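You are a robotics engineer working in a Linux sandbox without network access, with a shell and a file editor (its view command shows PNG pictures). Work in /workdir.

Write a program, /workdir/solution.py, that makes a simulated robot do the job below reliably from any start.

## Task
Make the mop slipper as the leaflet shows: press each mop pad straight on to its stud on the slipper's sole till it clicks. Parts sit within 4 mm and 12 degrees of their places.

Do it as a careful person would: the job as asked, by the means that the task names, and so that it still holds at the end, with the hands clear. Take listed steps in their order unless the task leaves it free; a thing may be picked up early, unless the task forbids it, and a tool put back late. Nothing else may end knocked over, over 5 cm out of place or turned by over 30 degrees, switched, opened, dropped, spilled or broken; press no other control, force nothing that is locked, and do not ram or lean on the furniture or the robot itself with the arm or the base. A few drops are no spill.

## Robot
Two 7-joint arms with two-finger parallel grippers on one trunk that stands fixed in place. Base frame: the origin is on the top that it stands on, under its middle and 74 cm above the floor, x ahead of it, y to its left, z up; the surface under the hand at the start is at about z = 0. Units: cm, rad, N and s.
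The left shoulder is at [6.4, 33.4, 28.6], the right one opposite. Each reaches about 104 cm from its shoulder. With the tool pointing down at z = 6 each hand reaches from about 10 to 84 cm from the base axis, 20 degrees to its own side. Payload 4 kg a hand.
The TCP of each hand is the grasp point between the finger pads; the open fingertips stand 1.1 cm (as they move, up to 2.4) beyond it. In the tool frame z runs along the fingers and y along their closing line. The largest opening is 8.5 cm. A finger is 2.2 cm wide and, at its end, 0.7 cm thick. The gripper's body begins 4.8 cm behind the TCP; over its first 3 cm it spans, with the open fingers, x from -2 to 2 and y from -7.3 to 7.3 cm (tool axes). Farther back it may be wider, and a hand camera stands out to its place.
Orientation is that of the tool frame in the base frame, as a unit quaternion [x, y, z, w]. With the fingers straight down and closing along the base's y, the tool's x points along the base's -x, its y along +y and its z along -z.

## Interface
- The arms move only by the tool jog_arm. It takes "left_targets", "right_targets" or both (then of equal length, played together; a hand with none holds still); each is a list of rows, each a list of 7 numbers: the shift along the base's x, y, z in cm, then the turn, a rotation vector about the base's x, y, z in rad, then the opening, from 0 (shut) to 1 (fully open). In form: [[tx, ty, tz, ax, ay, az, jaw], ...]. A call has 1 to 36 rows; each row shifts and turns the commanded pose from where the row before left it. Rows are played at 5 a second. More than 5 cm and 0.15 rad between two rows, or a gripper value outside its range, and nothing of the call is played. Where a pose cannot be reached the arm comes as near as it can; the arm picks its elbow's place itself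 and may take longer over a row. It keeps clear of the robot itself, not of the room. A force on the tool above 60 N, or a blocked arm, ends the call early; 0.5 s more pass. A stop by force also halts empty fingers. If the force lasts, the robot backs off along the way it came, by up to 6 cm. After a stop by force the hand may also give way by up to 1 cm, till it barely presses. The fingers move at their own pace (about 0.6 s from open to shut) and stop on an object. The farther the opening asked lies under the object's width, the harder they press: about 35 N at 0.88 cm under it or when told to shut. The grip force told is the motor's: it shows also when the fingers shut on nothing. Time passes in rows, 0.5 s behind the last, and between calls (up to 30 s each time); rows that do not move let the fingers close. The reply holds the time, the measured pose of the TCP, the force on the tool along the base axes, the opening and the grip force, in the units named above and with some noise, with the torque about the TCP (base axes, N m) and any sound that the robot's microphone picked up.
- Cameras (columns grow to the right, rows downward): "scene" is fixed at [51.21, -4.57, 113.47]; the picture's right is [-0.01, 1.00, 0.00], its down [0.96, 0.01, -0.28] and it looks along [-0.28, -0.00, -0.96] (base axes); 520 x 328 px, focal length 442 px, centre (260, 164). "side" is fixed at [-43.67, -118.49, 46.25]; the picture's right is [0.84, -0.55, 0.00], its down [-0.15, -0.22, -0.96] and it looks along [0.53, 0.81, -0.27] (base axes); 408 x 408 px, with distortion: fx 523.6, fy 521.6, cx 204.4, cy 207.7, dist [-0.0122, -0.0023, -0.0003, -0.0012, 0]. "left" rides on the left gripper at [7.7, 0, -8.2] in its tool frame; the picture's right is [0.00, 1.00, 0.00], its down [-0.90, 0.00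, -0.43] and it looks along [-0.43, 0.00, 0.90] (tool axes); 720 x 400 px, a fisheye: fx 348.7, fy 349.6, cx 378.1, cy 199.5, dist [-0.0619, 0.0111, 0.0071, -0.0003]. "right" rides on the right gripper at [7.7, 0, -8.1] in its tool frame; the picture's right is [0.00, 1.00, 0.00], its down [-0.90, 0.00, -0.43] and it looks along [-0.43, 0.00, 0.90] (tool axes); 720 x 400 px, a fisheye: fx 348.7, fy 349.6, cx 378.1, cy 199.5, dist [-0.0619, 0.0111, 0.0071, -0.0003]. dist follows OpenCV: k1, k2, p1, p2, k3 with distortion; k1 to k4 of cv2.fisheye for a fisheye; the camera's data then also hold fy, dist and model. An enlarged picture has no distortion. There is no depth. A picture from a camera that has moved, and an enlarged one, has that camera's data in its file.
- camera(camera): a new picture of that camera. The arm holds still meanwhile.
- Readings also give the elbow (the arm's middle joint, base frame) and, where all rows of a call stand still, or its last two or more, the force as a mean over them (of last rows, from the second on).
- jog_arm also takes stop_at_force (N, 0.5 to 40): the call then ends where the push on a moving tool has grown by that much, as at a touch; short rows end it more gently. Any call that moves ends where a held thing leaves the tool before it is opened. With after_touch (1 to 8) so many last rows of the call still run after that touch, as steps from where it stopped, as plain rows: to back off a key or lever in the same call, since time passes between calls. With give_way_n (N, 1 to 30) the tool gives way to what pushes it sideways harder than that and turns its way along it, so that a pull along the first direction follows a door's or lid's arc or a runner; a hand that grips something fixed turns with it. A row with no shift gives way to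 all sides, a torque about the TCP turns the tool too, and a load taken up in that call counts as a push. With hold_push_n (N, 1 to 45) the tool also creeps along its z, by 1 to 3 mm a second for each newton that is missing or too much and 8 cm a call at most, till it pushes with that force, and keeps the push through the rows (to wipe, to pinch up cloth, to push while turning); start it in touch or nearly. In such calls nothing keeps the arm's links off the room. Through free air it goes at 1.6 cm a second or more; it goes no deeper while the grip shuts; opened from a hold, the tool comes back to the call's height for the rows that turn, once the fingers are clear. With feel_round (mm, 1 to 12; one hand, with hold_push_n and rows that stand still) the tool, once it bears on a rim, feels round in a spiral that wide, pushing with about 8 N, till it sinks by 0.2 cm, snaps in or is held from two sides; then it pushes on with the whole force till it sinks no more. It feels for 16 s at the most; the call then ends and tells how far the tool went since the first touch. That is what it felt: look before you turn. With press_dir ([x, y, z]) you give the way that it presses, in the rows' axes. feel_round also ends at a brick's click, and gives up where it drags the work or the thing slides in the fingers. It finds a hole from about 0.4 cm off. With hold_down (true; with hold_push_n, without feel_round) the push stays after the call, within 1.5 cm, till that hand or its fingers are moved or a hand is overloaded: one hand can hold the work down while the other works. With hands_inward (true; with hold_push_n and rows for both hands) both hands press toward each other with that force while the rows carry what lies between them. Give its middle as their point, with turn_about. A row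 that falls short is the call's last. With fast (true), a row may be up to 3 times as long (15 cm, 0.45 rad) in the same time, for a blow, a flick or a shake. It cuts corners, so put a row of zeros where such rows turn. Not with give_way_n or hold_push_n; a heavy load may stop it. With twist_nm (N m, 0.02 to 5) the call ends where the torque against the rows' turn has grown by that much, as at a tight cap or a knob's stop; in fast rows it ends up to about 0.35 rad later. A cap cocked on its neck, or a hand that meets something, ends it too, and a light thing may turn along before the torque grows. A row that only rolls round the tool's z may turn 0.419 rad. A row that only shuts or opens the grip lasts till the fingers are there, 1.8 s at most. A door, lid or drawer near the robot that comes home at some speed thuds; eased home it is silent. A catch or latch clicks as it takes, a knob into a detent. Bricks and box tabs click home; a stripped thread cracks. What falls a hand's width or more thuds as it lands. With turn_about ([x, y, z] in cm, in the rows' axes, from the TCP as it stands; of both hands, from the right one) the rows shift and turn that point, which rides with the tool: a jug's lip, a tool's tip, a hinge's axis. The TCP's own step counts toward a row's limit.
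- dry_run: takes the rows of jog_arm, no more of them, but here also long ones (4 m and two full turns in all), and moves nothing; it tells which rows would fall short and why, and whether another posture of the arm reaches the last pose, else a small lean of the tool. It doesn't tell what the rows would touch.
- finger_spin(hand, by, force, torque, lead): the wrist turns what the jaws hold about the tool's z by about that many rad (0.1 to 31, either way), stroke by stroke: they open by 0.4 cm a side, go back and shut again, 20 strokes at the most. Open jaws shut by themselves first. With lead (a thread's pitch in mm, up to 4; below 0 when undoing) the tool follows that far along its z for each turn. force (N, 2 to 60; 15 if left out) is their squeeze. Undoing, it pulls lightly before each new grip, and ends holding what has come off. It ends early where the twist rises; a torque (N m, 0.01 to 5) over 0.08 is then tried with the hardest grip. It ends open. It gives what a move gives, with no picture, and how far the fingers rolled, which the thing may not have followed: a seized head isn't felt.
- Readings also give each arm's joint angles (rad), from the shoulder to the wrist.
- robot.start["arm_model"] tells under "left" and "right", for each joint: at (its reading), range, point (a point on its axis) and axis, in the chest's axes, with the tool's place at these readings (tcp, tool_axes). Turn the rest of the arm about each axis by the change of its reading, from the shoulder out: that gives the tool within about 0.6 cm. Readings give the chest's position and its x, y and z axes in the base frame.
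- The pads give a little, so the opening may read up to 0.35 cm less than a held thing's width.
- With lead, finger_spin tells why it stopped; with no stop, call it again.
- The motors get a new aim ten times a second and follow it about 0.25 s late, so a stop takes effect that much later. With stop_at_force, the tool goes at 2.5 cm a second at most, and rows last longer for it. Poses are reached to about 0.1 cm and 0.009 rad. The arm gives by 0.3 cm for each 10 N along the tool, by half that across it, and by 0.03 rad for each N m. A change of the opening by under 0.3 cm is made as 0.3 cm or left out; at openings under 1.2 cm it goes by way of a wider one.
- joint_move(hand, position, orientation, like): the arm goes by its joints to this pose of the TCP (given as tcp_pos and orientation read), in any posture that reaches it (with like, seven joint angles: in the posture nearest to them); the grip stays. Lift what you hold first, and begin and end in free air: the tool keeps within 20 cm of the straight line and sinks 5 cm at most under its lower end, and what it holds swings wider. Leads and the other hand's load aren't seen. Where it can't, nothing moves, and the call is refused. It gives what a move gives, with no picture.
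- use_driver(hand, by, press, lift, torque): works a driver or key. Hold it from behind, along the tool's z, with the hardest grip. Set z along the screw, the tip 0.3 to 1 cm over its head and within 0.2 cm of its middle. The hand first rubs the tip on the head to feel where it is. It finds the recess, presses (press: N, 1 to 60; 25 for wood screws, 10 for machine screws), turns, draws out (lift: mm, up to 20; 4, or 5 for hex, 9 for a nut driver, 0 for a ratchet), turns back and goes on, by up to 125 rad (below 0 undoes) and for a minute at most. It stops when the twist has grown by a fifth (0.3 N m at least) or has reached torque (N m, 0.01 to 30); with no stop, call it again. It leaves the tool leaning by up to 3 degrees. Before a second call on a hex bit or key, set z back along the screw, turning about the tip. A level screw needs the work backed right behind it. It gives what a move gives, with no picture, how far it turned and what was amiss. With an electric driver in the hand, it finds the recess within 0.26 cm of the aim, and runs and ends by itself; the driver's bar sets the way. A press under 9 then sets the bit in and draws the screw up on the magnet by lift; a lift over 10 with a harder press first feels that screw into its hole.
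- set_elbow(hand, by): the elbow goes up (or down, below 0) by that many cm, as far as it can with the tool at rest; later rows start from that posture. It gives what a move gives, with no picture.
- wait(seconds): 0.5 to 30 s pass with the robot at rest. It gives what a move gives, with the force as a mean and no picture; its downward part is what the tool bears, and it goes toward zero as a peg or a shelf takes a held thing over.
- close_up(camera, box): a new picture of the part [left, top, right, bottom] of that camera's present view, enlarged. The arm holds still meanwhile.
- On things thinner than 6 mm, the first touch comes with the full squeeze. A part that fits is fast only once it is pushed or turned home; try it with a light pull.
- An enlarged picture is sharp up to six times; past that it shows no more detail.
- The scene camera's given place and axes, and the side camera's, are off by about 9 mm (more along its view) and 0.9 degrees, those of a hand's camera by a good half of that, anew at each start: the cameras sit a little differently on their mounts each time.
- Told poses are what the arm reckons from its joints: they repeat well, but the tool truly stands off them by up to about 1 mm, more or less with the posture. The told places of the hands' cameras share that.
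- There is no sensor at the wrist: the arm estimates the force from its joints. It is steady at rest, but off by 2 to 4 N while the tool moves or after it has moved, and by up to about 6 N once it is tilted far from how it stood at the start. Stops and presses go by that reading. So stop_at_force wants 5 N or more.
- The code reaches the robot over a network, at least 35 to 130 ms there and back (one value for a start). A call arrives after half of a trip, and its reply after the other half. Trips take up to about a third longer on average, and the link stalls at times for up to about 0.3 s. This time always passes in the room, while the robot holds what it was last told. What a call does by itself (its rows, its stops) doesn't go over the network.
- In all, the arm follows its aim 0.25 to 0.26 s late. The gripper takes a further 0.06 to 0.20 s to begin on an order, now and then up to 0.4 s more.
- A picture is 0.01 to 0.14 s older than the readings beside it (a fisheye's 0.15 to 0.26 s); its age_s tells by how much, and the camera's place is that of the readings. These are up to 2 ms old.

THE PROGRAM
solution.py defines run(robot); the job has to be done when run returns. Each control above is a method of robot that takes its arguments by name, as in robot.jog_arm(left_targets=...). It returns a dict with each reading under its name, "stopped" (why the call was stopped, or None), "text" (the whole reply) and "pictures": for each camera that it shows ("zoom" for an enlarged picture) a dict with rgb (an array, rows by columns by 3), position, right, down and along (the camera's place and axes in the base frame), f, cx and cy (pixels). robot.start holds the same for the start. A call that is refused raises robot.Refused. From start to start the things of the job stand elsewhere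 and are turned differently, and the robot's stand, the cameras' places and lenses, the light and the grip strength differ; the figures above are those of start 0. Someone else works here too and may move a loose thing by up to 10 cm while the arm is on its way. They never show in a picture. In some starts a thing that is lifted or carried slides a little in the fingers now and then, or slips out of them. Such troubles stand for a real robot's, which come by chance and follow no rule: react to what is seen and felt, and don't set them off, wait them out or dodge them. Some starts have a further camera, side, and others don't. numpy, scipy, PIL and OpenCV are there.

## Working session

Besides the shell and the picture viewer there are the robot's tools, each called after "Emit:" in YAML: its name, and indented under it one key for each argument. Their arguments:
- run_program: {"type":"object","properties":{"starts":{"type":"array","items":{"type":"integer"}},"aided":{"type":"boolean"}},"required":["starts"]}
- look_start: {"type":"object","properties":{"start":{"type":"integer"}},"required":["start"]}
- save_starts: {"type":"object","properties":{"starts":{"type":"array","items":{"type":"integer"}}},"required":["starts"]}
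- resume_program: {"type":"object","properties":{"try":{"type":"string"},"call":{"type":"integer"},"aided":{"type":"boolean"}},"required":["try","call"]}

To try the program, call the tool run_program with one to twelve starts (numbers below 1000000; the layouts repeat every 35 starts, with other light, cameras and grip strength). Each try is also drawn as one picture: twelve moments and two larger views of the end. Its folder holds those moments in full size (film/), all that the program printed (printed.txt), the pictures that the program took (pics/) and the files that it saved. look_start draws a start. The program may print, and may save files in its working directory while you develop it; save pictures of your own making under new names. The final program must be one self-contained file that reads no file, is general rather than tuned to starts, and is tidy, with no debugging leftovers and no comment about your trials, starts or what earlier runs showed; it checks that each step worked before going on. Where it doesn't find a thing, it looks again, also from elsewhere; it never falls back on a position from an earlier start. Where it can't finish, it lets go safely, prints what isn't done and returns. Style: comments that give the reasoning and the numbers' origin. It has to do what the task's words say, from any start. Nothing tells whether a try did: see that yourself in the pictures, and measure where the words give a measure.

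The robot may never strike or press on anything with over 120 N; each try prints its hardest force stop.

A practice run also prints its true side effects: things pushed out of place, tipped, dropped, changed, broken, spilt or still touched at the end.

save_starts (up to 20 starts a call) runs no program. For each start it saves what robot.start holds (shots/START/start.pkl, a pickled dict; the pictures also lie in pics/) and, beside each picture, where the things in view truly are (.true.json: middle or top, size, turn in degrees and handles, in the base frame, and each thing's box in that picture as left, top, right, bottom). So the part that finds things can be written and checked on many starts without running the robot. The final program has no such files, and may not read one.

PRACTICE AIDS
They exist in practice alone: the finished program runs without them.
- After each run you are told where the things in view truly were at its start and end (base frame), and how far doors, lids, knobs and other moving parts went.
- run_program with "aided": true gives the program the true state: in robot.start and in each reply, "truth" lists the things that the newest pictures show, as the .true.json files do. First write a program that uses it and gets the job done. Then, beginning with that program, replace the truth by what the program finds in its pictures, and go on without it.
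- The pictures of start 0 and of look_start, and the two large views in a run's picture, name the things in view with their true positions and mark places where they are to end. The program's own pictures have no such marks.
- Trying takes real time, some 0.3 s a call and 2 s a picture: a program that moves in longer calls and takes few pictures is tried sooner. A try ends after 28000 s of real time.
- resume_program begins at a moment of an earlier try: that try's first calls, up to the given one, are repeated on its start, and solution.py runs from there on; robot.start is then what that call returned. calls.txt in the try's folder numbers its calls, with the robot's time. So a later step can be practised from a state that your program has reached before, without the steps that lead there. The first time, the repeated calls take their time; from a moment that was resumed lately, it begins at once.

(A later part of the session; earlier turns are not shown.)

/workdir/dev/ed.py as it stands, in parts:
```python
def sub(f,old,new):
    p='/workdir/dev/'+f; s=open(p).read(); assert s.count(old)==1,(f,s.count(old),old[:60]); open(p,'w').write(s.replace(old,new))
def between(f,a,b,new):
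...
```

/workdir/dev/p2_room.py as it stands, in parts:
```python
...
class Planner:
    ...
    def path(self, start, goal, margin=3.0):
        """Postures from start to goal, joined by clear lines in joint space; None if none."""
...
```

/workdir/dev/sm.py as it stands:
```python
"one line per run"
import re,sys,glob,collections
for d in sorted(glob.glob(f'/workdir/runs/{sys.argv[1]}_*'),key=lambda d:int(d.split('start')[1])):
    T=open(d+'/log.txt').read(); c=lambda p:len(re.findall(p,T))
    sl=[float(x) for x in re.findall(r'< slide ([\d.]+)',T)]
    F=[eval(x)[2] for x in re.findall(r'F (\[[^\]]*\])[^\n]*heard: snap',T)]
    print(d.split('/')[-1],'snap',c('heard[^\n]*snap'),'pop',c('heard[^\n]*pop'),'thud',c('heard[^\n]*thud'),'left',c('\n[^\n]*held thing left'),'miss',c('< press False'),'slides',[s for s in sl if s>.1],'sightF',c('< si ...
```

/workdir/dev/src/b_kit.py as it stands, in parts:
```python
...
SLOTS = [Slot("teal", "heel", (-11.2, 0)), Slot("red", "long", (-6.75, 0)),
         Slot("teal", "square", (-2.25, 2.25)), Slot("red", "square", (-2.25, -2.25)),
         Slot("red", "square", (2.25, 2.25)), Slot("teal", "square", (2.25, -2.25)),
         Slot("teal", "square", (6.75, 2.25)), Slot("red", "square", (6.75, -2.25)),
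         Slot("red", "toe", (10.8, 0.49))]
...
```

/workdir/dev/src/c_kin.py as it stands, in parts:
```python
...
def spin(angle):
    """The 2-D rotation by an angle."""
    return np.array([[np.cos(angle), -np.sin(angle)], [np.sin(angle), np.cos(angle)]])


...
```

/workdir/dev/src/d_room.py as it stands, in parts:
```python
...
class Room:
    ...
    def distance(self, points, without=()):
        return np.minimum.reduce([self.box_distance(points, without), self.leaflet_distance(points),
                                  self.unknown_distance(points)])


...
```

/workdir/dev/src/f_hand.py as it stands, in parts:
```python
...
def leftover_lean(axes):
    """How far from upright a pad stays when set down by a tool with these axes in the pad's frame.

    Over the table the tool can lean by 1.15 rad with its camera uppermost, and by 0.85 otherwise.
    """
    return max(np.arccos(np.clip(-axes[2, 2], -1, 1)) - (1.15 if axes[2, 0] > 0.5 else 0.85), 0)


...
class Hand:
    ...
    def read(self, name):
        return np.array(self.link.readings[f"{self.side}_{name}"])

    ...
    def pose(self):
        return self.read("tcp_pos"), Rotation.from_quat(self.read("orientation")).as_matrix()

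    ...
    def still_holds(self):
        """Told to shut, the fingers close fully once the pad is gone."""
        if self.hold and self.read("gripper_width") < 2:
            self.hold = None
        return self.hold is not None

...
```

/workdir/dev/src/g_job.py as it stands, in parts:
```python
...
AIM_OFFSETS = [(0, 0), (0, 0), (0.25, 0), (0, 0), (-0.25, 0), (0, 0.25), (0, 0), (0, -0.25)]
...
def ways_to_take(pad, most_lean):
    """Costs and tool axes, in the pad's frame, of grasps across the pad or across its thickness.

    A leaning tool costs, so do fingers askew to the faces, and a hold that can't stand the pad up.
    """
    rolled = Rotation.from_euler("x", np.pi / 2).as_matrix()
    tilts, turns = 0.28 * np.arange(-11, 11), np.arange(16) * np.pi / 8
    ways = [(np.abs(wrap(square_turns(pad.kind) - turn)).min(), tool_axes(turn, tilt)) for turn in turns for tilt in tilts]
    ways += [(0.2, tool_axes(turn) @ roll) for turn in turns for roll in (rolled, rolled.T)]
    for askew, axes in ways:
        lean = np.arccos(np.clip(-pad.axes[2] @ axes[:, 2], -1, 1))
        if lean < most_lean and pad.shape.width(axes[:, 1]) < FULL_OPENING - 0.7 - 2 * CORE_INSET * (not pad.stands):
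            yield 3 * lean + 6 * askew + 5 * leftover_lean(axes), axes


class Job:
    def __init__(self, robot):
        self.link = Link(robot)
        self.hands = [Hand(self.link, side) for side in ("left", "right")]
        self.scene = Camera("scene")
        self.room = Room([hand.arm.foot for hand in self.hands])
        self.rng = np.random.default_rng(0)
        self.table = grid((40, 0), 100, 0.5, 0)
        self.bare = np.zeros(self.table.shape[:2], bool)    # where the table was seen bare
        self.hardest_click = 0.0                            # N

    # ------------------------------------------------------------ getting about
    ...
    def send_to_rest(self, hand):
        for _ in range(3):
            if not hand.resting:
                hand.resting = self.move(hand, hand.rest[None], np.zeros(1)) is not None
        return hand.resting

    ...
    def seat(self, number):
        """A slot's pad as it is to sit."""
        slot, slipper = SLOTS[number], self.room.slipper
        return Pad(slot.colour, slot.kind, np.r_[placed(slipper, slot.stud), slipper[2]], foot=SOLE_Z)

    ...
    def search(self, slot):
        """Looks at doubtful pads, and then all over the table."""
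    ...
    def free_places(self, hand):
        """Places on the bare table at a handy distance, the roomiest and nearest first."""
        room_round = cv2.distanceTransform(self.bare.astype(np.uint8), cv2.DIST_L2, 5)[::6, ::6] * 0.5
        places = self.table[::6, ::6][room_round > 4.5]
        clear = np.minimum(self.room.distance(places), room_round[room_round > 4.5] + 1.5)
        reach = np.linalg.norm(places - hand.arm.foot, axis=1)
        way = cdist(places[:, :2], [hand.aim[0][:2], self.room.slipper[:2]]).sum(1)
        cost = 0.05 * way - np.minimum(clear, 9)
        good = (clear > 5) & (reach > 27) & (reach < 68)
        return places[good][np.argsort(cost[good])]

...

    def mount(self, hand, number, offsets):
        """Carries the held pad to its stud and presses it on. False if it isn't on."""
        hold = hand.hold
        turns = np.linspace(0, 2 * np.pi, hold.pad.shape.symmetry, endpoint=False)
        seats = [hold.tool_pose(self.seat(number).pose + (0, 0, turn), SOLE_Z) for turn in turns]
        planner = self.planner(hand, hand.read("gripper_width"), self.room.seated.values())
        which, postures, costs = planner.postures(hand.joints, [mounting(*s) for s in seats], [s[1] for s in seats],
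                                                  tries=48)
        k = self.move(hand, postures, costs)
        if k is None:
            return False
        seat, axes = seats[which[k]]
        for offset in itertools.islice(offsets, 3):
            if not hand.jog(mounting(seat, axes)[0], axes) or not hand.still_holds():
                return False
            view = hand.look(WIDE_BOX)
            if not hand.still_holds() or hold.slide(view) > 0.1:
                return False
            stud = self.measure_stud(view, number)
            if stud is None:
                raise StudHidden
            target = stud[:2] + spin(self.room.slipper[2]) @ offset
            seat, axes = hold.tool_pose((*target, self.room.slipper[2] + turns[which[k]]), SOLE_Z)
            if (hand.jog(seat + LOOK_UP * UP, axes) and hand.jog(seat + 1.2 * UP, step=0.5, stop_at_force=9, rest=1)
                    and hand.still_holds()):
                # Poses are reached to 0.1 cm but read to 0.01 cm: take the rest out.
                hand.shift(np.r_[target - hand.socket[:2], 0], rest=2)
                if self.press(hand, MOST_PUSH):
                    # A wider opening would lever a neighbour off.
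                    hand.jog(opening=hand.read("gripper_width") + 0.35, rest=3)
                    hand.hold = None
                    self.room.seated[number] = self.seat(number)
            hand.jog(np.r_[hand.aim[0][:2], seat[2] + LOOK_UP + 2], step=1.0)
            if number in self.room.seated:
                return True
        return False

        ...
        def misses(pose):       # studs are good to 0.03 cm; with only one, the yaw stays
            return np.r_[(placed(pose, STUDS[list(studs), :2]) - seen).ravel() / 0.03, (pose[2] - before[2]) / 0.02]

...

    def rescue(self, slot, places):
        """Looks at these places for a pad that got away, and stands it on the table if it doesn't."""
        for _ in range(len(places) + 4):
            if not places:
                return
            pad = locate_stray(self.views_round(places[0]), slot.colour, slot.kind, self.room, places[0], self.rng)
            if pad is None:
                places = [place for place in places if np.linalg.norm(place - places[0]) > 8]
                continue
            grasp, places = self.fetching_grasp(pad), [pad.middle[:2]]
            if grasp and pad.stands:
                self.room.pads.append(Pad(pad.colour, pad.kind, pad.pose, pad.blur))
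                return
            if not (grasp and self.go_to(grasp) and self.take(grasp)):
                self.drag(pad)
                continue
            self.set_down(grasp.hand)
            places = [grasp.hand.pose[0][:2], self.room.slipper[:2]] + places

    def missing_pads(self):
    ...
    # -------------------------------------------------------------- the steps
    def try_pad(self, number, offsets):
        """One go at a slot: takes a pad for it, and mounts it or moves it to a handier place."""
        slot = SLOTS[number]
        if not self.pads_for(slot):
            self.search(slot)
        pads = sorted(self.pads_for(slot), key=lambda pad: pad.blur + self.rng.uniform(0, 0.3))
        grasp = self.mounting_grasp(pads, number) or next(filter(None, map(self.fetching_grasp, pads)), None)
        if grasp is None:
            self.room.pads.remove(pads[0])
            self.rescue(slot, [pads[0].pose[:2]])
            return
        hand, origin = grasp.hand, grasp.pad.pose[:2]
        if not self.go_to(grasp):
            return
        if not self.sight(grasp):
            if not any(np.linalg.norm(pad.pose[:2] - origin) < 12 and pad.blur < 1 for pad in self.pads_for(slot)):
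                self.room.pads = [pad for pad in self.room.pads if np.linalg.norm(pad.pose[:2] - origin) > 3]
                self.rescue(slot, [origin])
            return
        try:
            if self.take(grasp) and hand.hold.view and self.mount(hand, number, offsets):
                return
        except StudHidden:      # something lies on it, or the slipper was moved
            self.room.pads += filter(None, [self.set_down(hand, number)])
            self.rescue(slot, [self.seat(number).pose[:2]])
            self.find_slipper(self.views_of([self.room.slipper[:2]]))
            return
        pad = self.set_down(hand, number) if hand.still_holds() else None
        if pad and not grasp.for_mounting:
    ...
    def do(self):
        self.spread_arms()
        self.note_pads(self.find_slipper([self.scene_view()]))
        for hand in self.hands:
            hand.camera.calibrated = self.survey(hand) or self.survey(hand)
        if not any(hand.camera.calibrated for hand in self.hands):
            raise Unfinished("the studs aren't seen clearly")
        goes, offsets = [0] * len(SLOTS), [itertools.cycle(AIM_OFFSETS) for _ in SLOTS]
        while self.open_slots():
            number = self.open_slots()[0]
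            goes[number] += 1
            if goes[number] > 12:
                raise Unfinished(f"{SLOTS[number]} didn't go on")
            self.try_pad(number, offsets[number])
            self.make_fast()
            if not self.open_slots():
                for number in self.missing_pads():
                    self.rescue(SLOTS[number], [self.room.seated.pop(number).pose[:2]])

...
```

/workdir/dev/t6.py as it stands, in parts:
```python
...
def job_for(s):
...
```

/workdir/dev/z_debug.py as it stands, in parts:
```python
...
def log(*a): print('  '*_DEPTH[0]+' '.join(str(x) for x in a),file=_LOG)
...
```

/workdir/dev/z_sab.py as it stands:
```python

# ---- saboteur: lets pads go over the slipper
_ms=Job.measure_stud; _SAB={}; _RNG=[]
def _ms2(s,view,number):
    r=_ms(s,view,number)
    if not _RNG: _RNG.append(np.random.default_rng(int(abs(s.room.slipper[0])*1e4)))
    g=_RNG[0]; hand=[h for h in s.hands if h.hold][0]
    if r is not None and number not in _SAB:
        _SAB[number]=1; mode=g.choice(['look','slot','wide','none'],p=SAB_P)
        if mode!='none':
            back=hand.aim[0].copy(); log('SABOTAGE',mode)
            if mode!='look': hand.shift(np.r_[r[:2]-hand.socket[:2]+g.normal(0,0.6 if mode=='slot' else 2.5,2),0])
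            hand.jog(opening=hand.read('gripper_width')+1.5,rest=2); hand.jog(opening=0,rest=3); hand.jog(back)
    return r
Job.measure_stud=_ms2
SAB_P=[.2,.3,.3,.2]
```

```bash
cd /workdir; cat > dev/rs.sh <<'EOF'
#!/bin/bash
# rescue story of a run
grep -E "> try_pad|SABOT|STRAY|fetching_grasp|take False|sight False|> drag|heard|Error|measure_stud None|measure_pad None|missing_pads \(.|press False|held thing left" /workdir/runs/$1/log.txt | sed -E 's/^ +//; s/^#([0-9]+) .*(heard[^]]*)\].*/#\1 \2/; s/^#([0-9]+) .*held thing left.*/#\1 LEFT/; s/\([-0-9. ]+ ([-0-9]+)\.[0-9]\) b0.20/y\1/; s/fetching_grasp G\[(.)[^]]*\] TILT [0-9]+/fetch \1/; s/, \(, [, ]*\)//; s/, /,/g' | grep -v "heard: snap.$" | cut -c1-${2:-150}
EOF
chmod +x dev/rs.sh; dev/rs.sh 020_start8 | head -70
```

```text
> try_pad  0 
< take False 
< STRAY 1 4 teal heel y117 MID [47.9,45.1,1.4] TILT 1 (5.00,[46.67,44.44,1.3],0.02) TRUE [([47.8,45.1,1.3],117.0,0)]
< fetch l y[1.0,-0.0,0.0] z[0.0,0.0,-1.0] s0.0 a0.0 FETCH c0.9] 
> try_pad  0 
> try_pad  1 
SABOTAGE look
< STRAY 2 4 red long y84 MID [18.8,25.0,1.4] TILT 179 (5.00,[15.99,24.73,1.3],-0.53) TRUE [([18.7,25.0,1.3],-95.0,180)]
< fetch l y[1.0,-0.0,0.0] z[-0.0,-0.3,0.9] s0.0 a0.0 FETCH c13.8] 
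< STRAY 3 4 red long y30 MID [12.5,9.3,1.4] TILT 178 (5.00,[10.85,11.22,1.3],-0.52) TRUE [([12.4,9.2,1.3],30.0,180)]
< fetch r y[-1.0,0.0,0.0] z[0.0,0.3,0.9] s0.0 a0.0 FETCH c11.7] 
< STRAY 4 4 red long y33 MID [12.4,17.9,1.4] TILT 178 (5.00,[11.4,19.17,1.3],-0.54) TRUE [([12.4,18.0,1.3],32.0,180)]
< fetch l y[-1.0,0.0,-0.0] z[-0.0,-0.6,0.8] s0.0 a0.0 FETCH c10.0] 
< STRAY 5 4 red long y-89 MID [1.4,-9.8,1.4] TILT 178 (5.00,[-2.05,-9.84,1.3],-0.51) TRUE [([1.3,-9.9,1.3],-90.0,180)]
< fetch r y[1.0,-0.0,-0.0] z[0.0,0.6,0.8] s0.0 a0.0 FETCH c11.3] 
< STRAY 6 4 red long y-150 MID [11.4,11.8,1.4] TILT 178 (4.99,[12.89,9.28,1.9],-0.46) TRUE [([11.3,11.7,1.3],30.0,180)]
< fetch r y[1.0,-0.0,-0.0] z[0.0,0.6,0.8] s0.0 a0.0 FETCH c10.6] 
< STRAY 7 4 red long y-148 MID [11.1,14.4,1.5] TILT 177 (5.00,[9.74,16.44,1.3],-0.46) TRUE [([11.1,14.5,1.3],-149.0,180)]
< fetch l y[-1.0,0.0,0.0] z[0.0,0.6,0.8] s0.0 a0.0 FETCH c11.5] 
< STRAY 8 4 red long y31 MID [11.8,10.5,1.4] TILT 179 (5.00,[11.9,10.1,1.3],-0.48) TRUE []
< fetch r y[-1.0,0.0,-0.0] z[-0.0,-0.6,0.8] s0.0 a0.0 FETCH c10.9] 
> try_pad  1 
< sight False 
> try_pad  1 
< STRAY 9 4 red long y-149 MID [11.9,11.1,1.4] TILT 179 (5.00,[10.19,12.82,1.3],-0.55) TRUE [([11.8,11.2,1.3],-149.0,180)]
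< fetch l y[1.0,-0.0,-0.0] z[0.0,0.6,0.8] s0.0 a0.0 FETCH c10.0] 
< STRAY 10 4 red long y-90 MID [1.6,-10.0,1.4] TILT 178 (5.00,[-1.39,-10.2,1.3],-0.50) TRUE []
< fetch r y[1.0,-0.0,-0.0] z[0.0,0.6,0.8] s0.0 a0.0 FETCH c11.0] 
< STRAY 11 3 red long y59 MID [8.7,3.1,1.4] TILT 178 (3.75,[7.23,3.7,1.3],-0.32) TRUE [([8.6,3.0,1.3],-120.0,180)]
< fetch r y[-1.0,0.0,-0.0] z[-0.0,-0.6,0.8] s0.0 a0.0 FETCH c10.1] 
< STRAY 12 3 red long y-148 MID [11.2,8.6,1.4] TILT 178 (3.73,[12.2,6.27,1.3],-0.32) TRUE []
< fetch l y[1.0,-0.0,0.0] z[0.0,0.8,0.6] s0.0 a0.0 FETCH c10.5] 
< STRAY 13 4 red long y58 MID [17.0,0.9,1.3] TILT 1 (5.00,[15.67,1.7,1.3],0.02) TRUE [([17.0,0.8,1.3],-121.0,0)]
< fetch r y[-1.0,0.0,0.0] z[0.0,0.0,-1.0] s0.0 a0.0 FETCH c1.0] 
> try_pad  1 
> try_pad  2 
SABOTAGE slot
< STRAY 14 3 teal square y91 MID [34.4,20.3,9.9] TILT 9 (3.75,[33.75,20.08,9.1],0.08) TRUE [([34.4,20.2,9.8],0.0,10)]
< fetch l y[-0.0,-1.0,0.0] z[0.0,0.0,-1.0] s0.0 a0.0 FETCH c0.3] 
< STRAY 15 4 teal square y-89 MID [14.9,5.1,1.5] TILT 5 (5.00,[14.86,5.05,1.3],0.02) TRUE [([14.9,5.1,1.3],-90.0,0)]
< fetch l y[-1.0,0.0,0.0] z[-0.0,-0.3,-1.0] s0.0 a0.0 FETCH c1.5] 
> try_pad  2 
< press False 
> try_pad  3 
SABOTAGE slot
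< STRAY 16 4 red square y84 MID [29.2,19.7,9.9] TILT 6 (5.00,[29.87,18.9,9.7],0.06) TRUE [([29.0,19.8,9.8],83.0,10)]
< fetch l y[-0.0,-1.0,0.0] z[0.0,0.0,-1.0] s0.7 a-0.3 FETCH c-0.2] 
< STRAY 17 4 red square y120 MID [14.7,5.3,1.6] TILT 5 (5.00,[14.66,5.28,1.3],0.02) TRUE [([14.7,5.4,1.3],29.0,0)]
< fetch l y[1.0,-0.0,0.0] z[0.0,0.3,-1.0] s0.0 a0.0 FETCH c1.6] 
> try_pad  3 
< press False 
> try_pad  4 
SABOTAGE look
#769 heard: thud'
< STRAY 18 4 red square y173 MID [40.6,14.9,1.7] TILT 6 (4.97,[40.8,14.53,1.9],0.02) TRUE [([40.5,15.0,1.3],81.0,0)]
< fetch l y[-0.4,0.9,0.0] z[0.0,0.0,-1.0] s0.0 a0.0 FETCH c4.7] 
> try_pad  4 
> try_pad  5 
> try_pad  6 
SABOTAGE look
< STRAY 19 4 teal square y-81 MID [39.6,-2.0,2.0] TILT 101 (4.99,[40.21,-1.86,2.5],-0.00) TRUE [([39.6,-2.0,1.8],16.0,101)]
< fetch l y[-0.0,-1.0,0.0] z[1.0,-0.0,0.1] s0.0 a0.0 FETCH c3.5] 
< STRAY 20 4 teal square y89 MID [12.1,-3.9,1.5] TILT 4 (5.00,[11.95,-3.41,1.3],0.03) TRUE [([12.0,-4.0,1.3],88.0,0)]
< fetch r y[-1.0,0.0,0.0] z[0.0,0.0,-1.0] s0.0 a0.0 FETCH c1.2] 
> try_pad  6 
> try_pad  7 
< fetching_grasp G[right red square y173 y[-0.4,0.9,0.0] z[0.3,0.1,-1.0] s0.0 a0.0 FETCH c5.6] 
< sight False 
< STRAY 21 4 red square y173 MID [40.6,14.9,1.7] TILT 6 (4.69,[41.2,14.45,1.9],0.02) TRUE [([40.5,15.0,1.3],81.0,0)]
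< fetch l y[-0.4,0.9,0.0] z[0.0,0.0,-1.0] s0.0 a0.0 FETCH c5.4] 
```

```bash
cd /workdir; grep -n "< press False" runs/020_start8/log.txt | head; n=$(grep -n "< press False" runs/020_start8/log.txt | head -1 | cut -d: -f1); sed -n "$((n-26)),$((n+22))p" runs/020_start8/log.txt | cut -c1-110 | sed 's/^ *//'
```

```text
881:    < press False 
1037:    < press False 
#615 jog l 1277.3 [15.0, 5.01, 4.23] F [-0.9, -0.7, 0.9] w 3.16 34.7  
#616 close_up left  
< measure_pad [14.96, 5.04, -1.58] 
< measure_hold H[y [-1.   -0.01  0.  ] socket [0.04 0.01 4.23]] 
#617 jog l 1279.4 [14.98, 5.04, 13.29] F [-0.6, -1.2, -0.2] w 3.16 34.9  
< take True 
> mount  left 2 
#618 joi l 1281.3 [29.63, 11.37, 17.58] F [-1.9, -1.1, -1.2] w 3.16 34.9  
#619 joi l 1283.0 [34.38, 26.09, 17.44] F [0.7, -0.7, 0.1] w 3.16 34.5  
#620 jog l 1283.7 [34.38, 26.09, 17.43] F [0.7, -0.9, 0.0] w 3.16 34.7  
#621 jog l 1284.7 [34.38, 26.09, 17.43] F [0.7, -0.8, 0.1] w 3.16 34.8  
#622 close_up left  [('teal square', [34.3, 26.1, 14.5], -1.0, 0)]
< slide 0.00 
< sight_studs keys[2, 3] 
< measure_stud [34.32, 19.61, 8.3] [32.05, 17.39, 269.27]
#623 jog l 1286.7 [34.38, 19.47, 17.42] F [-1.1, 0.3, -0.9] w 3.16 34.6  
#624 jog l 1289.0 [34.32, 19.51, 13.58] F [-0.9, -0.6, -1.3] w 3.16 34.5  
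#625 jog l 1290.2 [34.42, 19.34, 13.59] F [-0.4, -1.4, -0.1] w 3.16 34.8  
> press  left 48
#626 jog l 1292.0 [34.42, 19.34, 12.83] F [-0.5, -0.2, 0.9] w 3.16 35.2 ["stopped in row 6 (left hand): 
#627 jog l 1292.9 [34.44, 19.32, 12.82] F [-1.3, 0.1, 6.1] w 3.16 34.8  
#628 jog l 1293.9 [34.45, 19.31, 12.82] F [-2.2, 0.3, 11.6] w 3.16 34.9  
#629 jog l 1294.8 [34.47, 19.32, 12.82] F [-2.7, -0.6, 16.5] w 3.16 34.9  
#630 jog l 1295.8 [34.48, 19.33, 12.82] F [-3.7, -0.3, 21.9] w 3.16 34.8  
#631 jog l 1296.7 [34.49, 19.32, 12.82] F [-3.1, 0.8, 24.6] w 3.16 35.0  
#632 jog l 1298.2 [34.45, 19.38, 12.82] F [-0.5, 1.7, 2.4] w 3.16 34.7  
< press False 
AFTER PRESS foot 8.59
#633 close_up left  [('teal square', [34.3, 19.4, 9.9], -1.0, 1)]
< slide 0.00 
#634 jog l 1300.2 [34.47, 19.28, 19.46] F [-1.3, -0.3, -0.5] w 3.16 34.4  
#635 jog l 1301.4 [34.36, 25.88, 17.42] F [-0.6, -1.9, 0.2] w 3.16 34.5  
#636 jog l 1302.3 [34.37, 25.87, 17.41] F [-0.6, -1.7, 0.1] w 3.16 35.2  
#637 close_up left  [('teal square', [34.3, 25.8, 14.5], -1.0, 0)]
< slide 0.00 
< sight_studs keys[2, 3] 
< measure_stud [34.32, 19.59, 8.3] [32.05, 17.37, 269.36]
#638 jog l 1304.3 [34.37, 19.72, 17.42] F [-0.4, 1.7, 1.3] w 3.16 35.0  
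#639 jog l 1306.7 [34.4, 19.71, 13.58] F [-0.9, -1.6, 0.8] w 3.16 35.1  
#640 jog l 1307.8 [34.34, 19.58, 13.55] F [-0.5, -0.1, 0.3] w 3.16 34.0  
> press  left 48
#641 jog l 1309.9 [34.37, 19.62, 12.55] F [-0.7, -1.1, 1.6] w 3.16 34.5 ["stopped in row 8 (left hand): 
#642 jog l 1310.8 [34.39, 19.6, 12.54] F [-2.0, -0.6, 6.2] w 3.16 34.9  
#643 jog l 1311.8 [34.38, 19.6, 12.53] F [-1.1, 0.0, 11.3] w 3.16 34.5  
#644 jog l 1312.7 [34.4, 19.61, 12.51] F [-2.9, -0.2, 16.5] w 3.16 34.6  
#645 jog l 1313.7 [34.37, 19.63, 12.44] F [-2.7, 0.3, 21.2] w 3.16 34.5 ['heard: snap'] 
#646 jog l 1314.4 [34.36, 19.63, 12.45] F [1.1, -3.6, -0.6] w 3.16 35.3  
< press True 
#647 jog l 1316.0 [34.3, 19.72, 12.54] F [0.1, -0.4, 0.0] w 3.52 0.1  
```

```bash
cd /workdir; sed -n "1022,1030p;1044,1052p" runs/020_start8/log.txt | cut -c1-110 | sed 's/^ *//'; python3 - <<'EOF'
import re,glob,numpy as np
R=[]
for f in glob.glob('/workdir/runs/01[78]_*/log.txt')+glob.glob('/workdir/runs/020*/log.txt'):
    L=open(f).read().split('\n')
    for i,l in enumerate(L):
        if '> press' in l and 'measure_stud' in L[i-4]:
            st=np.array(eval(re.search(r'\[.*?\]',L[i-4])[0]))[:2]
            P=[np.array(eval(re.search(r'\[.*?\]',L[j])[0]))[:2]-st for j in (i-3,i-2,i-1,i+1)]
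            R.append(P)
            if np.linalg.norm(P[2]-P[1])>0.15: print(f[14:25],i,np.round(P,2).tolist())
R=np.array(R); print(len(R),[np.sqrt((np.linalg.norm(R[:,a]-R[:,b],axis=1)**2).mean()).round(3) for a,b in ((0,1),(1,2),(2,3))])
EOF
```

```text
#727 close_up left  [('red square', [36.2, 19.6, 14.5], 179.0, 0)]
< slide 0.00 
< sight_studs keys[3, 4, 5, 6, 7] 
< measure_stud [29.84, 19.6, 8.3] [32.08, 17.37, 269.69]
#728 jog l 1452.7 [29.76, 19.35, 17.4] F [-0.8, -0.6, 0.2] w 3.16 34.8  
#729 jog l 1455.0 [29.8, 19.33, 13.59] F [-1.4, 0.1, 1.4] w 3.16 34.5  
#730 jog l 1456.2 [29.81, 19.32, 13.6] F [-1.4, 0.0, 1.3] w 3.16 34.7  
> press  left 48
#731 jog l 1458.0 [29.86, 19.31, 12.72] F [-0.9, -1.1, 2.2] w 3.16 35.0 ["stopped in row 7 (left hand): 
#742 close_up left  [('red square', [36.2, 19.4, 14.5], 179.0, 0)]
< slide 0.00 
< sight_studs keys[3, 4, 5, 6, 7] 
< measure_stud [29.83, 19.6, 8.3] [32.07, 17.37, 269.73]
#743 jog l 1468.9 [29.8, 19.55, 17.32] F [-1.5, -0.7, 0.0] w 3.16 34.7  
#744 jog l 1471.2 [29.8, 19.6, 13.62] F [-0.4, -0.6, 1.1] w 3.16 34.8  
#745 jog l 1472.4 [29.81, 19.59, 13.63] F [-0.5, -0.6, 1.1] w 3.16 34.8  
> press  left 48
#746 jog l 1474.5 [29.85, 19.58, 12.46] F [-0.1, -1.2, 0.2] w 3.16 34.8 ["stopped in row 8 (left hand): 
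018_start13 395 [[0.07, 0.07], [-0.05, 0.01], [0.1, 0.11], [-0.01, 0.05]]
020_start8/ 872 [[0.06, -0.14], [0.0, -0.1], [0.1, -0.27], [0.1, -0.27]]
76 [np.float64(0.063), np.float64(0.073), np.float64(0.059)]
```

```bash
cd /workdir/dev; cat > /tmp/e8.py <<'EOF'
import sys; sys.path.insert(0,'/workdir/dev')
from ed import *
W='src/e_wstray.py'; H='src/f_hand.py'; G='src/g_job.py'; Z='z_debug.py'
sub(G,'def mount(self, hand, number, offsets):','def mount(self, hand, number):')
sub(G,'for offset in itertools.islice(offsets, 3):','for _ in range(3):')
sub(G,'spin(self.room.slipper[2]) @ offset','spin(self.room.slipper[2]) @ AIM_OFFSETS[self.misses[number] % len(AIM_OFFSETS)]')
sub(G,'''                    self.room.seated[number] = self.seat(number)
''','''                    self.room.seated[number] = self.seat(number)
                self.misses[number] += hand.still_holds()
''')
sub(G,'def try_pad(self, number, offsets):','def try_pad(self, number):')
sub(G,'self.mount(hand, number, offsets)','self.mount(hand, number)')
sub(G,'goes, offsets = [0] * len(SLOTS), [itertools.cycle(AIM_OFFSETS) for _ in SLOTS]','goes = [0] * len(SLOTS)')
sub(G,'self.try_pad(number, offsets[number])','self.try_pad(number)')
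sub(G,'''        self.hardest_click = 0.0                            # N
''','''        self.misses = [0] * len(SLOTS)                      # presses that gave no click
        self.hardest_click = 0.0                            # N
''')
sub(G,'5 * leftover_lean(axes), axes','6 * leftover_lean(axes) ** 2, axes')
sub(G,'def rescue(self, slot, places):','def rescue(self, slot, places, must_move=False):')
sub(G,'''and stands it on the table if it doesn't."""
        for _ in range(len(places) + 4):''','''and sees that it stands free on the table."""
        for _ in range(len(places) + 7):''')
sub(G,'            if grasp and pad.stands:\n','            if grasp and pad.stands and self.room.distance(pad.middle) > 4 and not must_move:\n')
sub(G,'''            places = [grasp.hand.pose[0][:2], self.room.slipper[:2]] + places
''','''            places, must_move = [grasp.hand.pose[0][:2], self.room.slipper[:2]] + places, False
''')
sub(G,'self.rescue(slot, [origin])','self.rescue(slot, [origin], must_move=True)')
sub(G,'cost = 0.05 * way - np.minimum(clear, 9)\n','cost = 0.05 * way - np.minimum(clear, 9) + self.rng.uniform(0, 1.5, len(places))    # not always the same one\n')
sub('z_sab.py','SAB_P=[.2,.3,.3,.2]','SAB_P=[.15,.25,.3,.3]')
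EOF
python3 /tmp/e8.py && ./build.sh "z_debug.py z_sab.py" && python3 - <<'EOF'
import sys; sys.path.insert(0,'/workdir/dev')
from t6 import *
J=job_for(8); p=J.room.pads.pop(); print(J.room.distance(p.middle), J.room.distance(p.middle)>4)
EOF
```

```text
1741 ../solution.py
7.69545798907943 True
```

Emit:
run_program:
  starts: [16,19,25,27,28,33]
  aided: true

```text
start 16: the program ran to its end; ended at 1449 s after 794 calls; force stops 0; side effects: none; picture: runs/021_start16/film.png
truly, at the start (base frame, cm): teal heel mop pad middle [26.5, 35.0, 1.3], turned 66.0 degrees; red long mop pad middle [51.5, 51.9, 1.3], turned 172.0 degrees; teal square mop pad middle [33.2, -36.2, 1.3], turned 141.0 degrees; red square mop pad middle [35.5, 43.4, 1.3], turned 88.0 degrees; red square mop pad middle [54.3, -32.3, 1.3], turned -151.0 degrees; teal square mop pad middle [43.3, 9.7, 1.3], turned 101.0 degrees; teal square mop pad middle [18.3, -2.6, 1.3], turned 82.0 degrees; red square mop pad middle [48.1, -15.2, 1.3], turned -90.0 degrees; red toe mop pad middle [15.6, 10.5, 1.3], turned -137.0 degrees; studded slipper middle [31.7, 7.0, 4.9], turned -94.0 degrees; leaflet middle [62.5, 13.1, 13.3], turned -92.0 degrees; grey denim patch middle [41.2, -58.6, 1.9], turned -114.0 degrees
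truly, at the end (base frame, cm): teal heel mop pad middle [32.3, 18.3, 9.5], turned -93.0 degrees; red long mop pad middle [32.0, 13.6, 9.5], turned 86.0 degrees; teal square mop pad middle [29.2, 4.8, 9.5], turned -94.0 degrees; red square mop pad middle [33.7, 4.5, 9.5], turned -4.0 degrees; red square mop pad middle [28.9, 0.3, 9.5], turned -94.0 degrees; teal square mop pad middle [34.0, 9.0, 9.5], turned -4.0 degrees; teal square mop pad middle [33.4, 0.0, 9.5], turned 85.0 degrees; red square mop pad middle [29.5, 9.3, 9.5], turned -94.0 degrees; red toe mop pad middle [31.3, -4.6, 9.5], turned -94.0 degrees

start 19: the program ran to its end; ended at 1557 s after 861 calls; force stops 0; side effects: none; picture: runs/021_start19/film.png
truly, at the start (base frame, cm): teal heel mop pad middle [45.3, 28.5, 1.3], turned 114.0 degrees; red long mop pad middle [16.7, 41.3, 1.3], turned -159.0 degrees; teal square mop pad middle [42.9, -21.7, 1.3], turned -3.0 degrees; red square mop pad middle [23.8, 51.7, 1.3], turned 90.0 degrees; red square mop pad middle [23.4, -24.5, 1.3], turned 10.0 degrees; teal square mop pad middle [38.8, 53.5, 1.3], turned 139.0 degrees; teal square mop pad middle [44.8, 11.8, 1.3], turned 72.0 degrees; red square mop pad middle [39.8, -15.0, 1.3], turned 44.0 degrees; red toe mop pad middle [8.5, -16.7, 1.3], turned -96.0 degrees; studded slipper middle [32.9, 7.8, 4.9], turned -87.0 degrees; leaflet middle [63.4, 9.7, 13.3], turned -87.0 degrees
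truly, at the end (base frame, cm): teal heel mop pad middle [32.1, 19.0, 9.5], turned -85.0 degrees; red long mop pad middle [32.4, 14.3, 9.5], turned -87.0 degrees; teal square mop pad middle [30.7, 5.2, 9.5], turned 3.0 degrees; red square mop pad middle [30.9, 0.7, 9.5], turned 4.0 degrees; red square mop pad middle [30.4, 9.7, 9.5], turned 4.0 degrees; teal square mop pad middle [34.9, 10.0, 9.5], turned 94.0 degrees; teal square mop pad middle [35.4, 1.0, 9.5], turned 94.0 degrees; red square mop pad middle [35.2, 5.5, 9.5], turned 93.0 degrees; red toe mop pad middle [34.0, -3.8, 9.5], turned -86.0 degrees

start 25: the program ran to its end; ended at 1815 s after 960 calls; force stops 0; side effects: none; picture: runs/021_start25/film.png
truly, at the start (base frame, cm): teal heel mop pad middle [40.5, 33.8, 1.3], turned -146.0 degrees; red long mop pad middle [16.1, 56.3, 1.3], turned 76.0 degrees; teal square mop pad middle [43.4, 2.8, 1.3], turned -26.0 degrees; red square mop pad middle [33.4, 61.1, 1.3], turned 39.0 degrees; red square mop pad middle [27.3, -24.5, 1.3], turned -63.0 degrees; teal square mop pad middle [47.2, 47.0, 1.3], turned -121.0 degrees; teal square mop pad middle [41.9, -8.4, 1.3], turned 148.0 degrees; red square mop pad middle [13.3, -14.2, 1.3], turned -86.0 degrees; red toe mop pad middle [30.9, -34.7, 1.3], turned -102.0 degrees; studded slipper middle [31.8, 12.3, 4.9], turned -93.0 degrees; leaflet middle [59.5, 4.3, 13.3], turned -90.0 degrees
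truly, at the end (base frame, cm): teal heel mop pad middle [32.2, 23.5, 9.5], turned -92.0 degrees; red long mop pad middle [32.0, 18.9, 9.5], turned -92.0 degrees; teal square mop pad middle [34.0, 14.3, 9.5], turned -3.0 degrees; red square mop pad middle [33.8, 9.8, 9.5], turned 177.0 degrees; red square mop pad middle [29.1, 5.5, 9.5], turned -3.0 degrees; teal square mop pad middle [29.3, 10.0, 9.5], turned 177.0 degrees; teal square mop pad middle [33.6, 5.3, 9.5], turned -2.0 degrees; red square mop pad middle [29.5, 14.5, 9.5], turned -3.0 degrees; red toe mop pad middle [31.7, 0.7, 9.5], turned -92.0 degrees

start 27: the program ran to its end; ended at 1845 s after 961 calls; force stops 0; side effects: none; picture: runs/021_start27/film.png
truly, at the start (base frame, cm): teal heel mop pad middle [37.1, 42.1, 1.3], turned -121.0 degrees; red long mop pad middle [29.3, 32.2, 1.3], turned -36.0 degrees; teal square mop pad middle [32.0, -21.6, 1.3], turned -135.0 degrees; red square mop pad middle [50.3, 46.8, 1.3], turned -66.0 degrees; red square mop pad middle [18.6, -30.5, 1.3], turned -31.0 degrees; teal square mop pad middle [29.7, 53.4, 1.3], turned -174.0 degrees; teal square mop pad middle [12.8, 6.4, 1.3], turned 23.0 degrees; red square mop pad middle [34.0, -33.2, 1.3], turned 18.0 degrees; red toe mop pad middle [42.5, -23.5, 1.3], turned -80.0 degrees; studded slipper middle [30.9, 7.7, 4.9], turned -92.0 degrees; leaflet middle [57.5, 6.8, 13.3], turned -99.0 degrees
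truly, at the end (base frame, cm): teal heel mop pad middle [31.1, 18.9, 9.5], turned -92.0 degrees; red long mop pad middle [31.0, 14.2, 9.5], turned -92.0 degrees; teal square mop pad middle [33.1, 9.7, 9.5], turned -92.0 degrees; red square mop pad middle [28.6, 9.8, 9.5], turned 88.0 degrees; red square mop pad middle [28.3, 0.8, 9.5], turned -2.0 degrees; teal square mop pad middle [28.5, 5.3, 9.5], turned 88.0 degrees; teal square mop pad middle [32.8, 0.7, 9.5], turned 178.0 degrees; red square mop pad middle [33.0, 5.2, 9.5], turned 88.0 degrees; red toe mop pad middle [30.9, -4.0, 9.5], turned -92.0 degrees

start 28: the program ran to its end; ended at 4138 s after 2106 calls; force stops 0; side effects: none; picture: runs/021_start28/film.png
truly, at the start (base frame, cm): teal heel mop pad middle [18.8, 18.1, 1.3], turned -166.0 degrees; red long mop pad middle [13.2, 57.3, 1.3], turned -153.0 degrees; teal square mop pad middle [29.8, -28.5, 1.3], turned 17.0 degrees; red square mop pad middle [42.8, 14.5, 1.3], turned -149.0 degrees; red square mop pad middle [39.7, -15.4, 1.3], turned -9.0 degrees; teal square mop pad middle [33.8, 40.7, 1.3], turned -13.0 degrees; teal square mop pad middle [27.3, -7.4, 1.3], turned 95.0 degrees; red square mop pad middle [12.9, 7.1, 1.3], turned 25.0 degrees; red toe mop pad middle [14.5, -9.2, 1.3], turned 74.0 degrees; studded slipper middle [31.8, 17.6, 4.9], turned -85.0 degrees; leaflet middle [56.4, 31.3, 13.3], turned -82.0 degrees; dark denim patch middle [40.4, -46.5, 1.9], turned -63.0 degrees; grey denim patch middle [29.6, -46.9, 1.9], turned -97.0 degrees; grey denim patch middle [51.4, -45.8, 1.9], turned -105.0 degrees; dark denim patch middle [41.6, -58.5, 1.9], turned -89.0 degrees
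truly, at the end (base frame, cm): teal heel mop pad middle [30.7, 28.8, 9.5], turned -83.0 degrees; red long mop pad middle [31.1, 24.1, 9.5], turned 95.0 degrees; teal square mop pad middle [29.7, 14.9, 9.5], turned 95.0 degrees; red square mop pad middle [29.3, 19.4, 9.5], turned -175.0 degrees; red square mop pad middle [34.2, 15.4, 9.5], turned 5.0 degrees; teal square mop pad middle [34.6, 10.9, 9.5], turned -85.0 degrees; teal square mop pad middle [33.8, 19.9, 9.5], turned 95.0 degrees; red square mop pad middle [30.2, 10.5, 9.5], turned -175.0 degrees; red toe mop pad middle [33.3, 6.1, 9.5], turned -86.0 degrees

start 33: the program ran to its end; ended at 1309 s after 745 calls; force stops 0; side effects: none; picture: runs/021_start33/film.png
truly, at the start (base frame, cm): teal heel mop pad middle [32.1, 11.3, 1.3], turned -47.0 degrees; red long mop pad middle [22.2, 10.3, 1.3], turned -152.0 degrees; teal square mop pad middle [62.0, 12.9, 1.3], turned 119.0 degrees; red square mop pad middle [56.9, -15.1, 1.3], turned -80.0 degrees; red square mop pad middle [70.3, 7.3, 1.3], turned -143.0 degrees; teal square mop pad middle [23.1, -19.9, 1.3], turned 112.0 degrees; teal square mop pad middle [41.6, 9.4, 1.3], turned 151.0 degrees; red square mop pad middle [65.3, -20.0, 1.3], turned -125.0 degrees; red toe mop pad middle [70.6, -5.2, 1.3], turned 95.0 degrees; leaflet middle [45.0, 28.2, 13.3], turned 2.0 degrees; studded slipper middle [46.0, -3.0, 4.9], turned 1.0 degrees
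truly, at the end (base frame, cm): teal heel mop pad middle [34.8, -3.4, 9.5], turned 1.0 degrees; red long mop pad middle [39.4, -3.3, 9.5], turned -179.0 degrees; teal square mop pad middle [48.5, -5.4, 9.5], turned 91.0 degrees; red square mop pad middle [48.4, -0.9, 9.5], turned -89.0 degrees; red square mop pad middle [53.0, -5.3, 9.5], turned -179.0 degrees; teal square mop pad middle [52.9, -0.8, 9.5], turned 91.0 degrees; teal square mop pad middle [43.9, -0.9, 9.5], turned -179.0 degrees; red square mop pad middle [44.0, -5.4, 9.5], turned -89.0 degrees; red toe mop pad middle [57.6, -2.4, 9.5], turned 1.0 degrees
```

```bash
cd /workdir; python3 dev/sm.py 021; cat > dev/st.py <<'EOF'
"stray estimates against the truth; prints the bad ones and what became of each posture"
import re,sys,glob,numpy as np,collections
err=collections.defaultdict(list); trans=collections.Counter()
def state(t):
    c,y,tl=t; return ('hi' if c[2]>7 else 'lo')+('U' if tl<15 else 'L' if tl<65 else 'S' if tl<135 else 'D')
for r in sys.argv[1:]:
  for d in sorted(glob.glob(f'/workdir/runs/{r}*')):
    prev=None; act=''
    for l in open(d+'/log.txt'):
        if '> rescue' in l: prev=None
        if '> drag' in l: act+=' drag'
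        if '< take False' in l: act+=' takeF'
        if 'fetching_grasp None' in l: act+=' nograsp'
        if '< STRAY' not in l: continue
        T=eval(l.split('TRUE')[1]); m=re.search(r'STRAY (\d+) (\d) \w+ (\w+) .*MID (\[.*?\]) TILT (\d+) \(([\d.]+), \[.*?\], ([-\d.]+)',l)
        if not m:
            print(d[14:],l.strip()[:120]); continue
        mid=np.array(eval(m[4])); t=min(T,key=lambda t:np.linalg.norm(mid-t[0]),default=None)
        if t is None: s=state((mid,0,int(m[5])))+'?'
        else:
            s=state(t); e=(*(mid-t[0]),int(m[5])-t[2]); err[s].append(e)
            if np.linalg.norm(e[:3])>0.6 or abs(e[3])>12: print(d[14:],*m.groups(),'TRUE',t)
        if prev: trans[(m[3],prev+act,s)]+=1
        prev=s; act=''
for s in sorted(err): print(s,len(err[s]),np.median(err[s],0).round(2),np.std(err[s],0).round(2))
print('; '.join('%s %s>%s:%d'%(*k,v) for k,v in sorted(trans.items())))
EOF
python3 dev/st.py 021
```

```text
021_start16 snap 9 pop 0 thud 1 left 0 miss 0 slides [] sightF 0 takeF 1 stray 14 drag 0 unmeasured 0 setdown 7 search 0 refused 3 nostud 0 Fmax 23.3 after [] 
021_start19 snap 10 pop 1 thud 1 left 1 miss 0 slides [] sightF 0 takeF 2 stray 16 drag 2 unmeasured 0 setdown 8 search 0 refused 0 nostud 0 Fmax 23.7 after [] 
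021_start25 snap 9 pop 0 thud 2 left 2 miss 0 slides [0.35, 0.28, 0.18, 0.25] sightF 0 takeF 2 stray 19 drag 1 unmeasured 1 setdown 10 search 0 refused 3 nostud 0 Fmax 21.4 after [('8.04', '0.35'), ('8.51', '0.18')] 
021_start27 snap 9 pop 0 thud 2 left 0 miss 0 slides [0.68, 0.12, 0.34] sightF 0 takeF 1 stray 18 drag 0 unmeasured 0 setdown 10 search 0 refused 0 nostud 0 Fmax 23.3 after [] 
021_start28 snap 9 pop 0 thud 2 left 0 miss 0 slides [] sightF 6 takeF 1 stray 66 drag 50 unmeasured 0 setdown 11 search 6 refused 4 nostud 0 Fmax 22.9 after [] 
021_start33 snap 9 pop 0 thud 1 left 0 miss 0 slides [] sightF 0 takeF 1 stray 12 drag 0 unmeasured 0 setdown 6 search 0 refused 3 nostud 0 Fmax 24.2 after [] 
hiU 27 [0.1 0.  0.1 1. ] [0.09 0.09 0.12 2.8 ]
loD 13 [ 0.1  0.   0.1 -1. ] [0.09 0.06 0.05 0.92]
loS 50 [ 0.1 -0.1  0.1 -0.5] [0.08 0.07 0.12 3.01]
loU 54 [0.   0.   0.25 4.  ] [0.1  0.07 0.12 1.92]
heel hiU>loU:3; heel loD>loU:1; heel loS>loU:1; heel loS nograsp drag>loS:37; long hiU>loU:3; long loD>loD:1; long loD>loD?:1; long loD>loU:1; long loD nograsp drag>loD:6; long loD takeF drag>loD:1; long loD?>loD:1; long loS>loS:1; long loS>loU:1; square hiU>loU:15; square hiU takeF drag>hiU:1; square loD>loS:1; square loS>loU:5; square loU>loU:5; toe hiU>loU:3; toe hiU takeF drag>hiU:2
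```

```bash
cd /workdir; dev/rs.sh 021_start28 130 | grep -v "> drag\|grasp None" | sed 's/ (5.00.*) TRUE/ TRUE/; s/ (4.*) TRUE/ TRUE/' | sed -n '1,12p;48,66p'; n=$(grep -n "> drag" runs/021_start28/log.txt | sed -n 2p | cut -d: -f1); sed -n "$n,$((n+10))p" runs/021_start28/log.txt | cut -c1-170 | sed 's/^ *//'
```

```text
> try_pad  0
SABOTAGE wide
< STRAY 1 4 teal heel y68 MID [30.3,38.3,2.1] TILT 105 TRUE [([30.1,38.2,2.0],80.0,101)]
< STRAY 2 4 teal heel y72 MID [30.3,38.2,2.3] TILT 108 TRUE [([30.2,38.2,2.0],80.0,101)]
< STRAY 3 4 teal heel y72 MID [30.3,38.2,2.4] TILT 108 TRUE [([30.2,38.2,2.0],80.0,101)]
< STRAY 4 4 teal heel y96 MID [30.3,38.1,2.1] TILT 98 TRUE [([30.2,38.2,2.0],80.0,101)]
< STRAY 5 4 teal heel y83 MID [30.3,38.1,2.2] TILT 104 TRUE [([30.2,38.2,2.0],80.0,101)]
< STRAY 6 4 teal heel y85 MID [30.3,38.2,2.1] TILT 99 TRUE [([30.2,38.2,2.0],80.0,101)]
< STRAY 7 4 teal heel y90 MID [30.2,38.0,2.0] TILT 100 TRUE [([30.2,38.2,2.0],80.0,101)]
< STRAY 8 4 teal heel y69 MID [30.3,38.2,2.3] TILT 108 TRUE [([30.2,38.2,2.0],80.0,101)]
< STRAY 9 4 teal heel y68 MID [30.3,38.2,2.3] TILT 108 TRUE [([30.2,38.2,2.0],80.0,101)]
< STRAY 10 4 teal heel y91 MID [30.3,38.2,2.0] TILT 98 TRUE [([30.1,38.2,2.0],79.0,101)]
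< sight False 
< STRAY 35 4 teal heel y83 MID [30.1,38.1,2.2] TILT 104 TRUE [([30.0,38.2,2.0],80.0,101)]
< STRAY 36 4 teal heel y89 MID [30.1,38.2,2.0] TILT 100 TRUE [([30.0,38.2,2.0],81.0,101)]
< STRAY 37 4 teal heel y81 MID [30.0,38.2,2.0] TILT 100 TRUE [([30.0,38.2,2.0],81.0,101)]
< STRAY 38 4 teal heel y87 MID [30.1,38.2,2.0] TILT 98 TRUE [([30.0,38.2,2.0],82.0,101)]
< STRAY 39 4 teal heel y83 MID [30.0,38.2,2.0] TILT 100 TRUE [([30.0,38.2,2.0],81.0,101)]
< STRAY 40 4 teal heel y93 MID [30.2,38.2,2.0] TILT 99 TRUE [([30.0,38.2,2.0],82.0,101)]
< STRAY 41 4 teal heel y91 MID [30.1,38.1,2.0] TILT 100 TRUE [([30.0,38.2,2.0],82.0,101)]
< STRAY 42 4 teal heel y89 MID [30.1,38.1,2.2] TILT 103 TRUE [([30.0,38.2,2.0],82.0,101)]
> try_pad  0
< fetching_grasp G[right teal heel (30.04 38.59 -143.2) b1.15 y[-0.7,0.7,0.0] z[-0.2,-0.2,-1.0] s0.0 a0.0 FETCH c7.8] 
> try_pad  0
< sight False 
< STRAY 43 4 teal heel y101 MID [6.8,17.0,2.1] TILT 99 TRUE [([6.6,17.2,2.0],88.0,101)]
< fetch l y[-0.0,-0.0,1.0] z[-0.7,-0.7,-0.0] s0.7 a0.0 FETCH c6.4] 
< STRAY 44 4 teal heel y154 MID [46.9,-1.1,1.4] TILT 1 TRUE [([46.8,-1.1,1.3],156.0,0)]
< fetch r y[1.0,-0.0,0.0] z[0.0,0.0,-1.0] s0.0 a0.0 FETCH c0.9] 
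> try_pad  0
> try_pad  1
> drag  teal heel (29.30 37.54 72.2) b0.20 MID [30.3, 38.2, 2.3] TILT 108
> point_at  [30.3, 38.15, 4.08]
#110 jog l 194.8 [27.73, 33.8, 25.08] F [0.9, 1.0, 1.1] w 0.0 28.4  
#111 joi l 196.6 [30.29, 38.16, 16.63] F [-0.9, 0.6, 3.1] w 0.0 28.1  
#112 jog l 201.0 [30.29, 38.14, 7.67] F [0.4, 0.6, 1.5] w 0.0 28.2  
< point_at left 
#113 jog l 203.8 [30.3, 38.1, 6.89] F [0.4, -1.2, 1.4] w 0.0 27.8 ["stopped in row 11 (left hand): the force on the tool changed by as much as was asked; the comman
#114 jog l 207.6 [27.47, 38.61, 6.89] F [1.2, -1.3, 1.3] w 0.0 27.8  
#115 jog l 209.9 [27.44, 38.61, 15.61] F [1.6, 0.0, 2.3] w 0.0 28.2  
< drag None 
#116 joi l 211.9 [27.73, 33.64, 25.09] F [-0.1, -0.3, 2.0] w 0.0 28.7  
```

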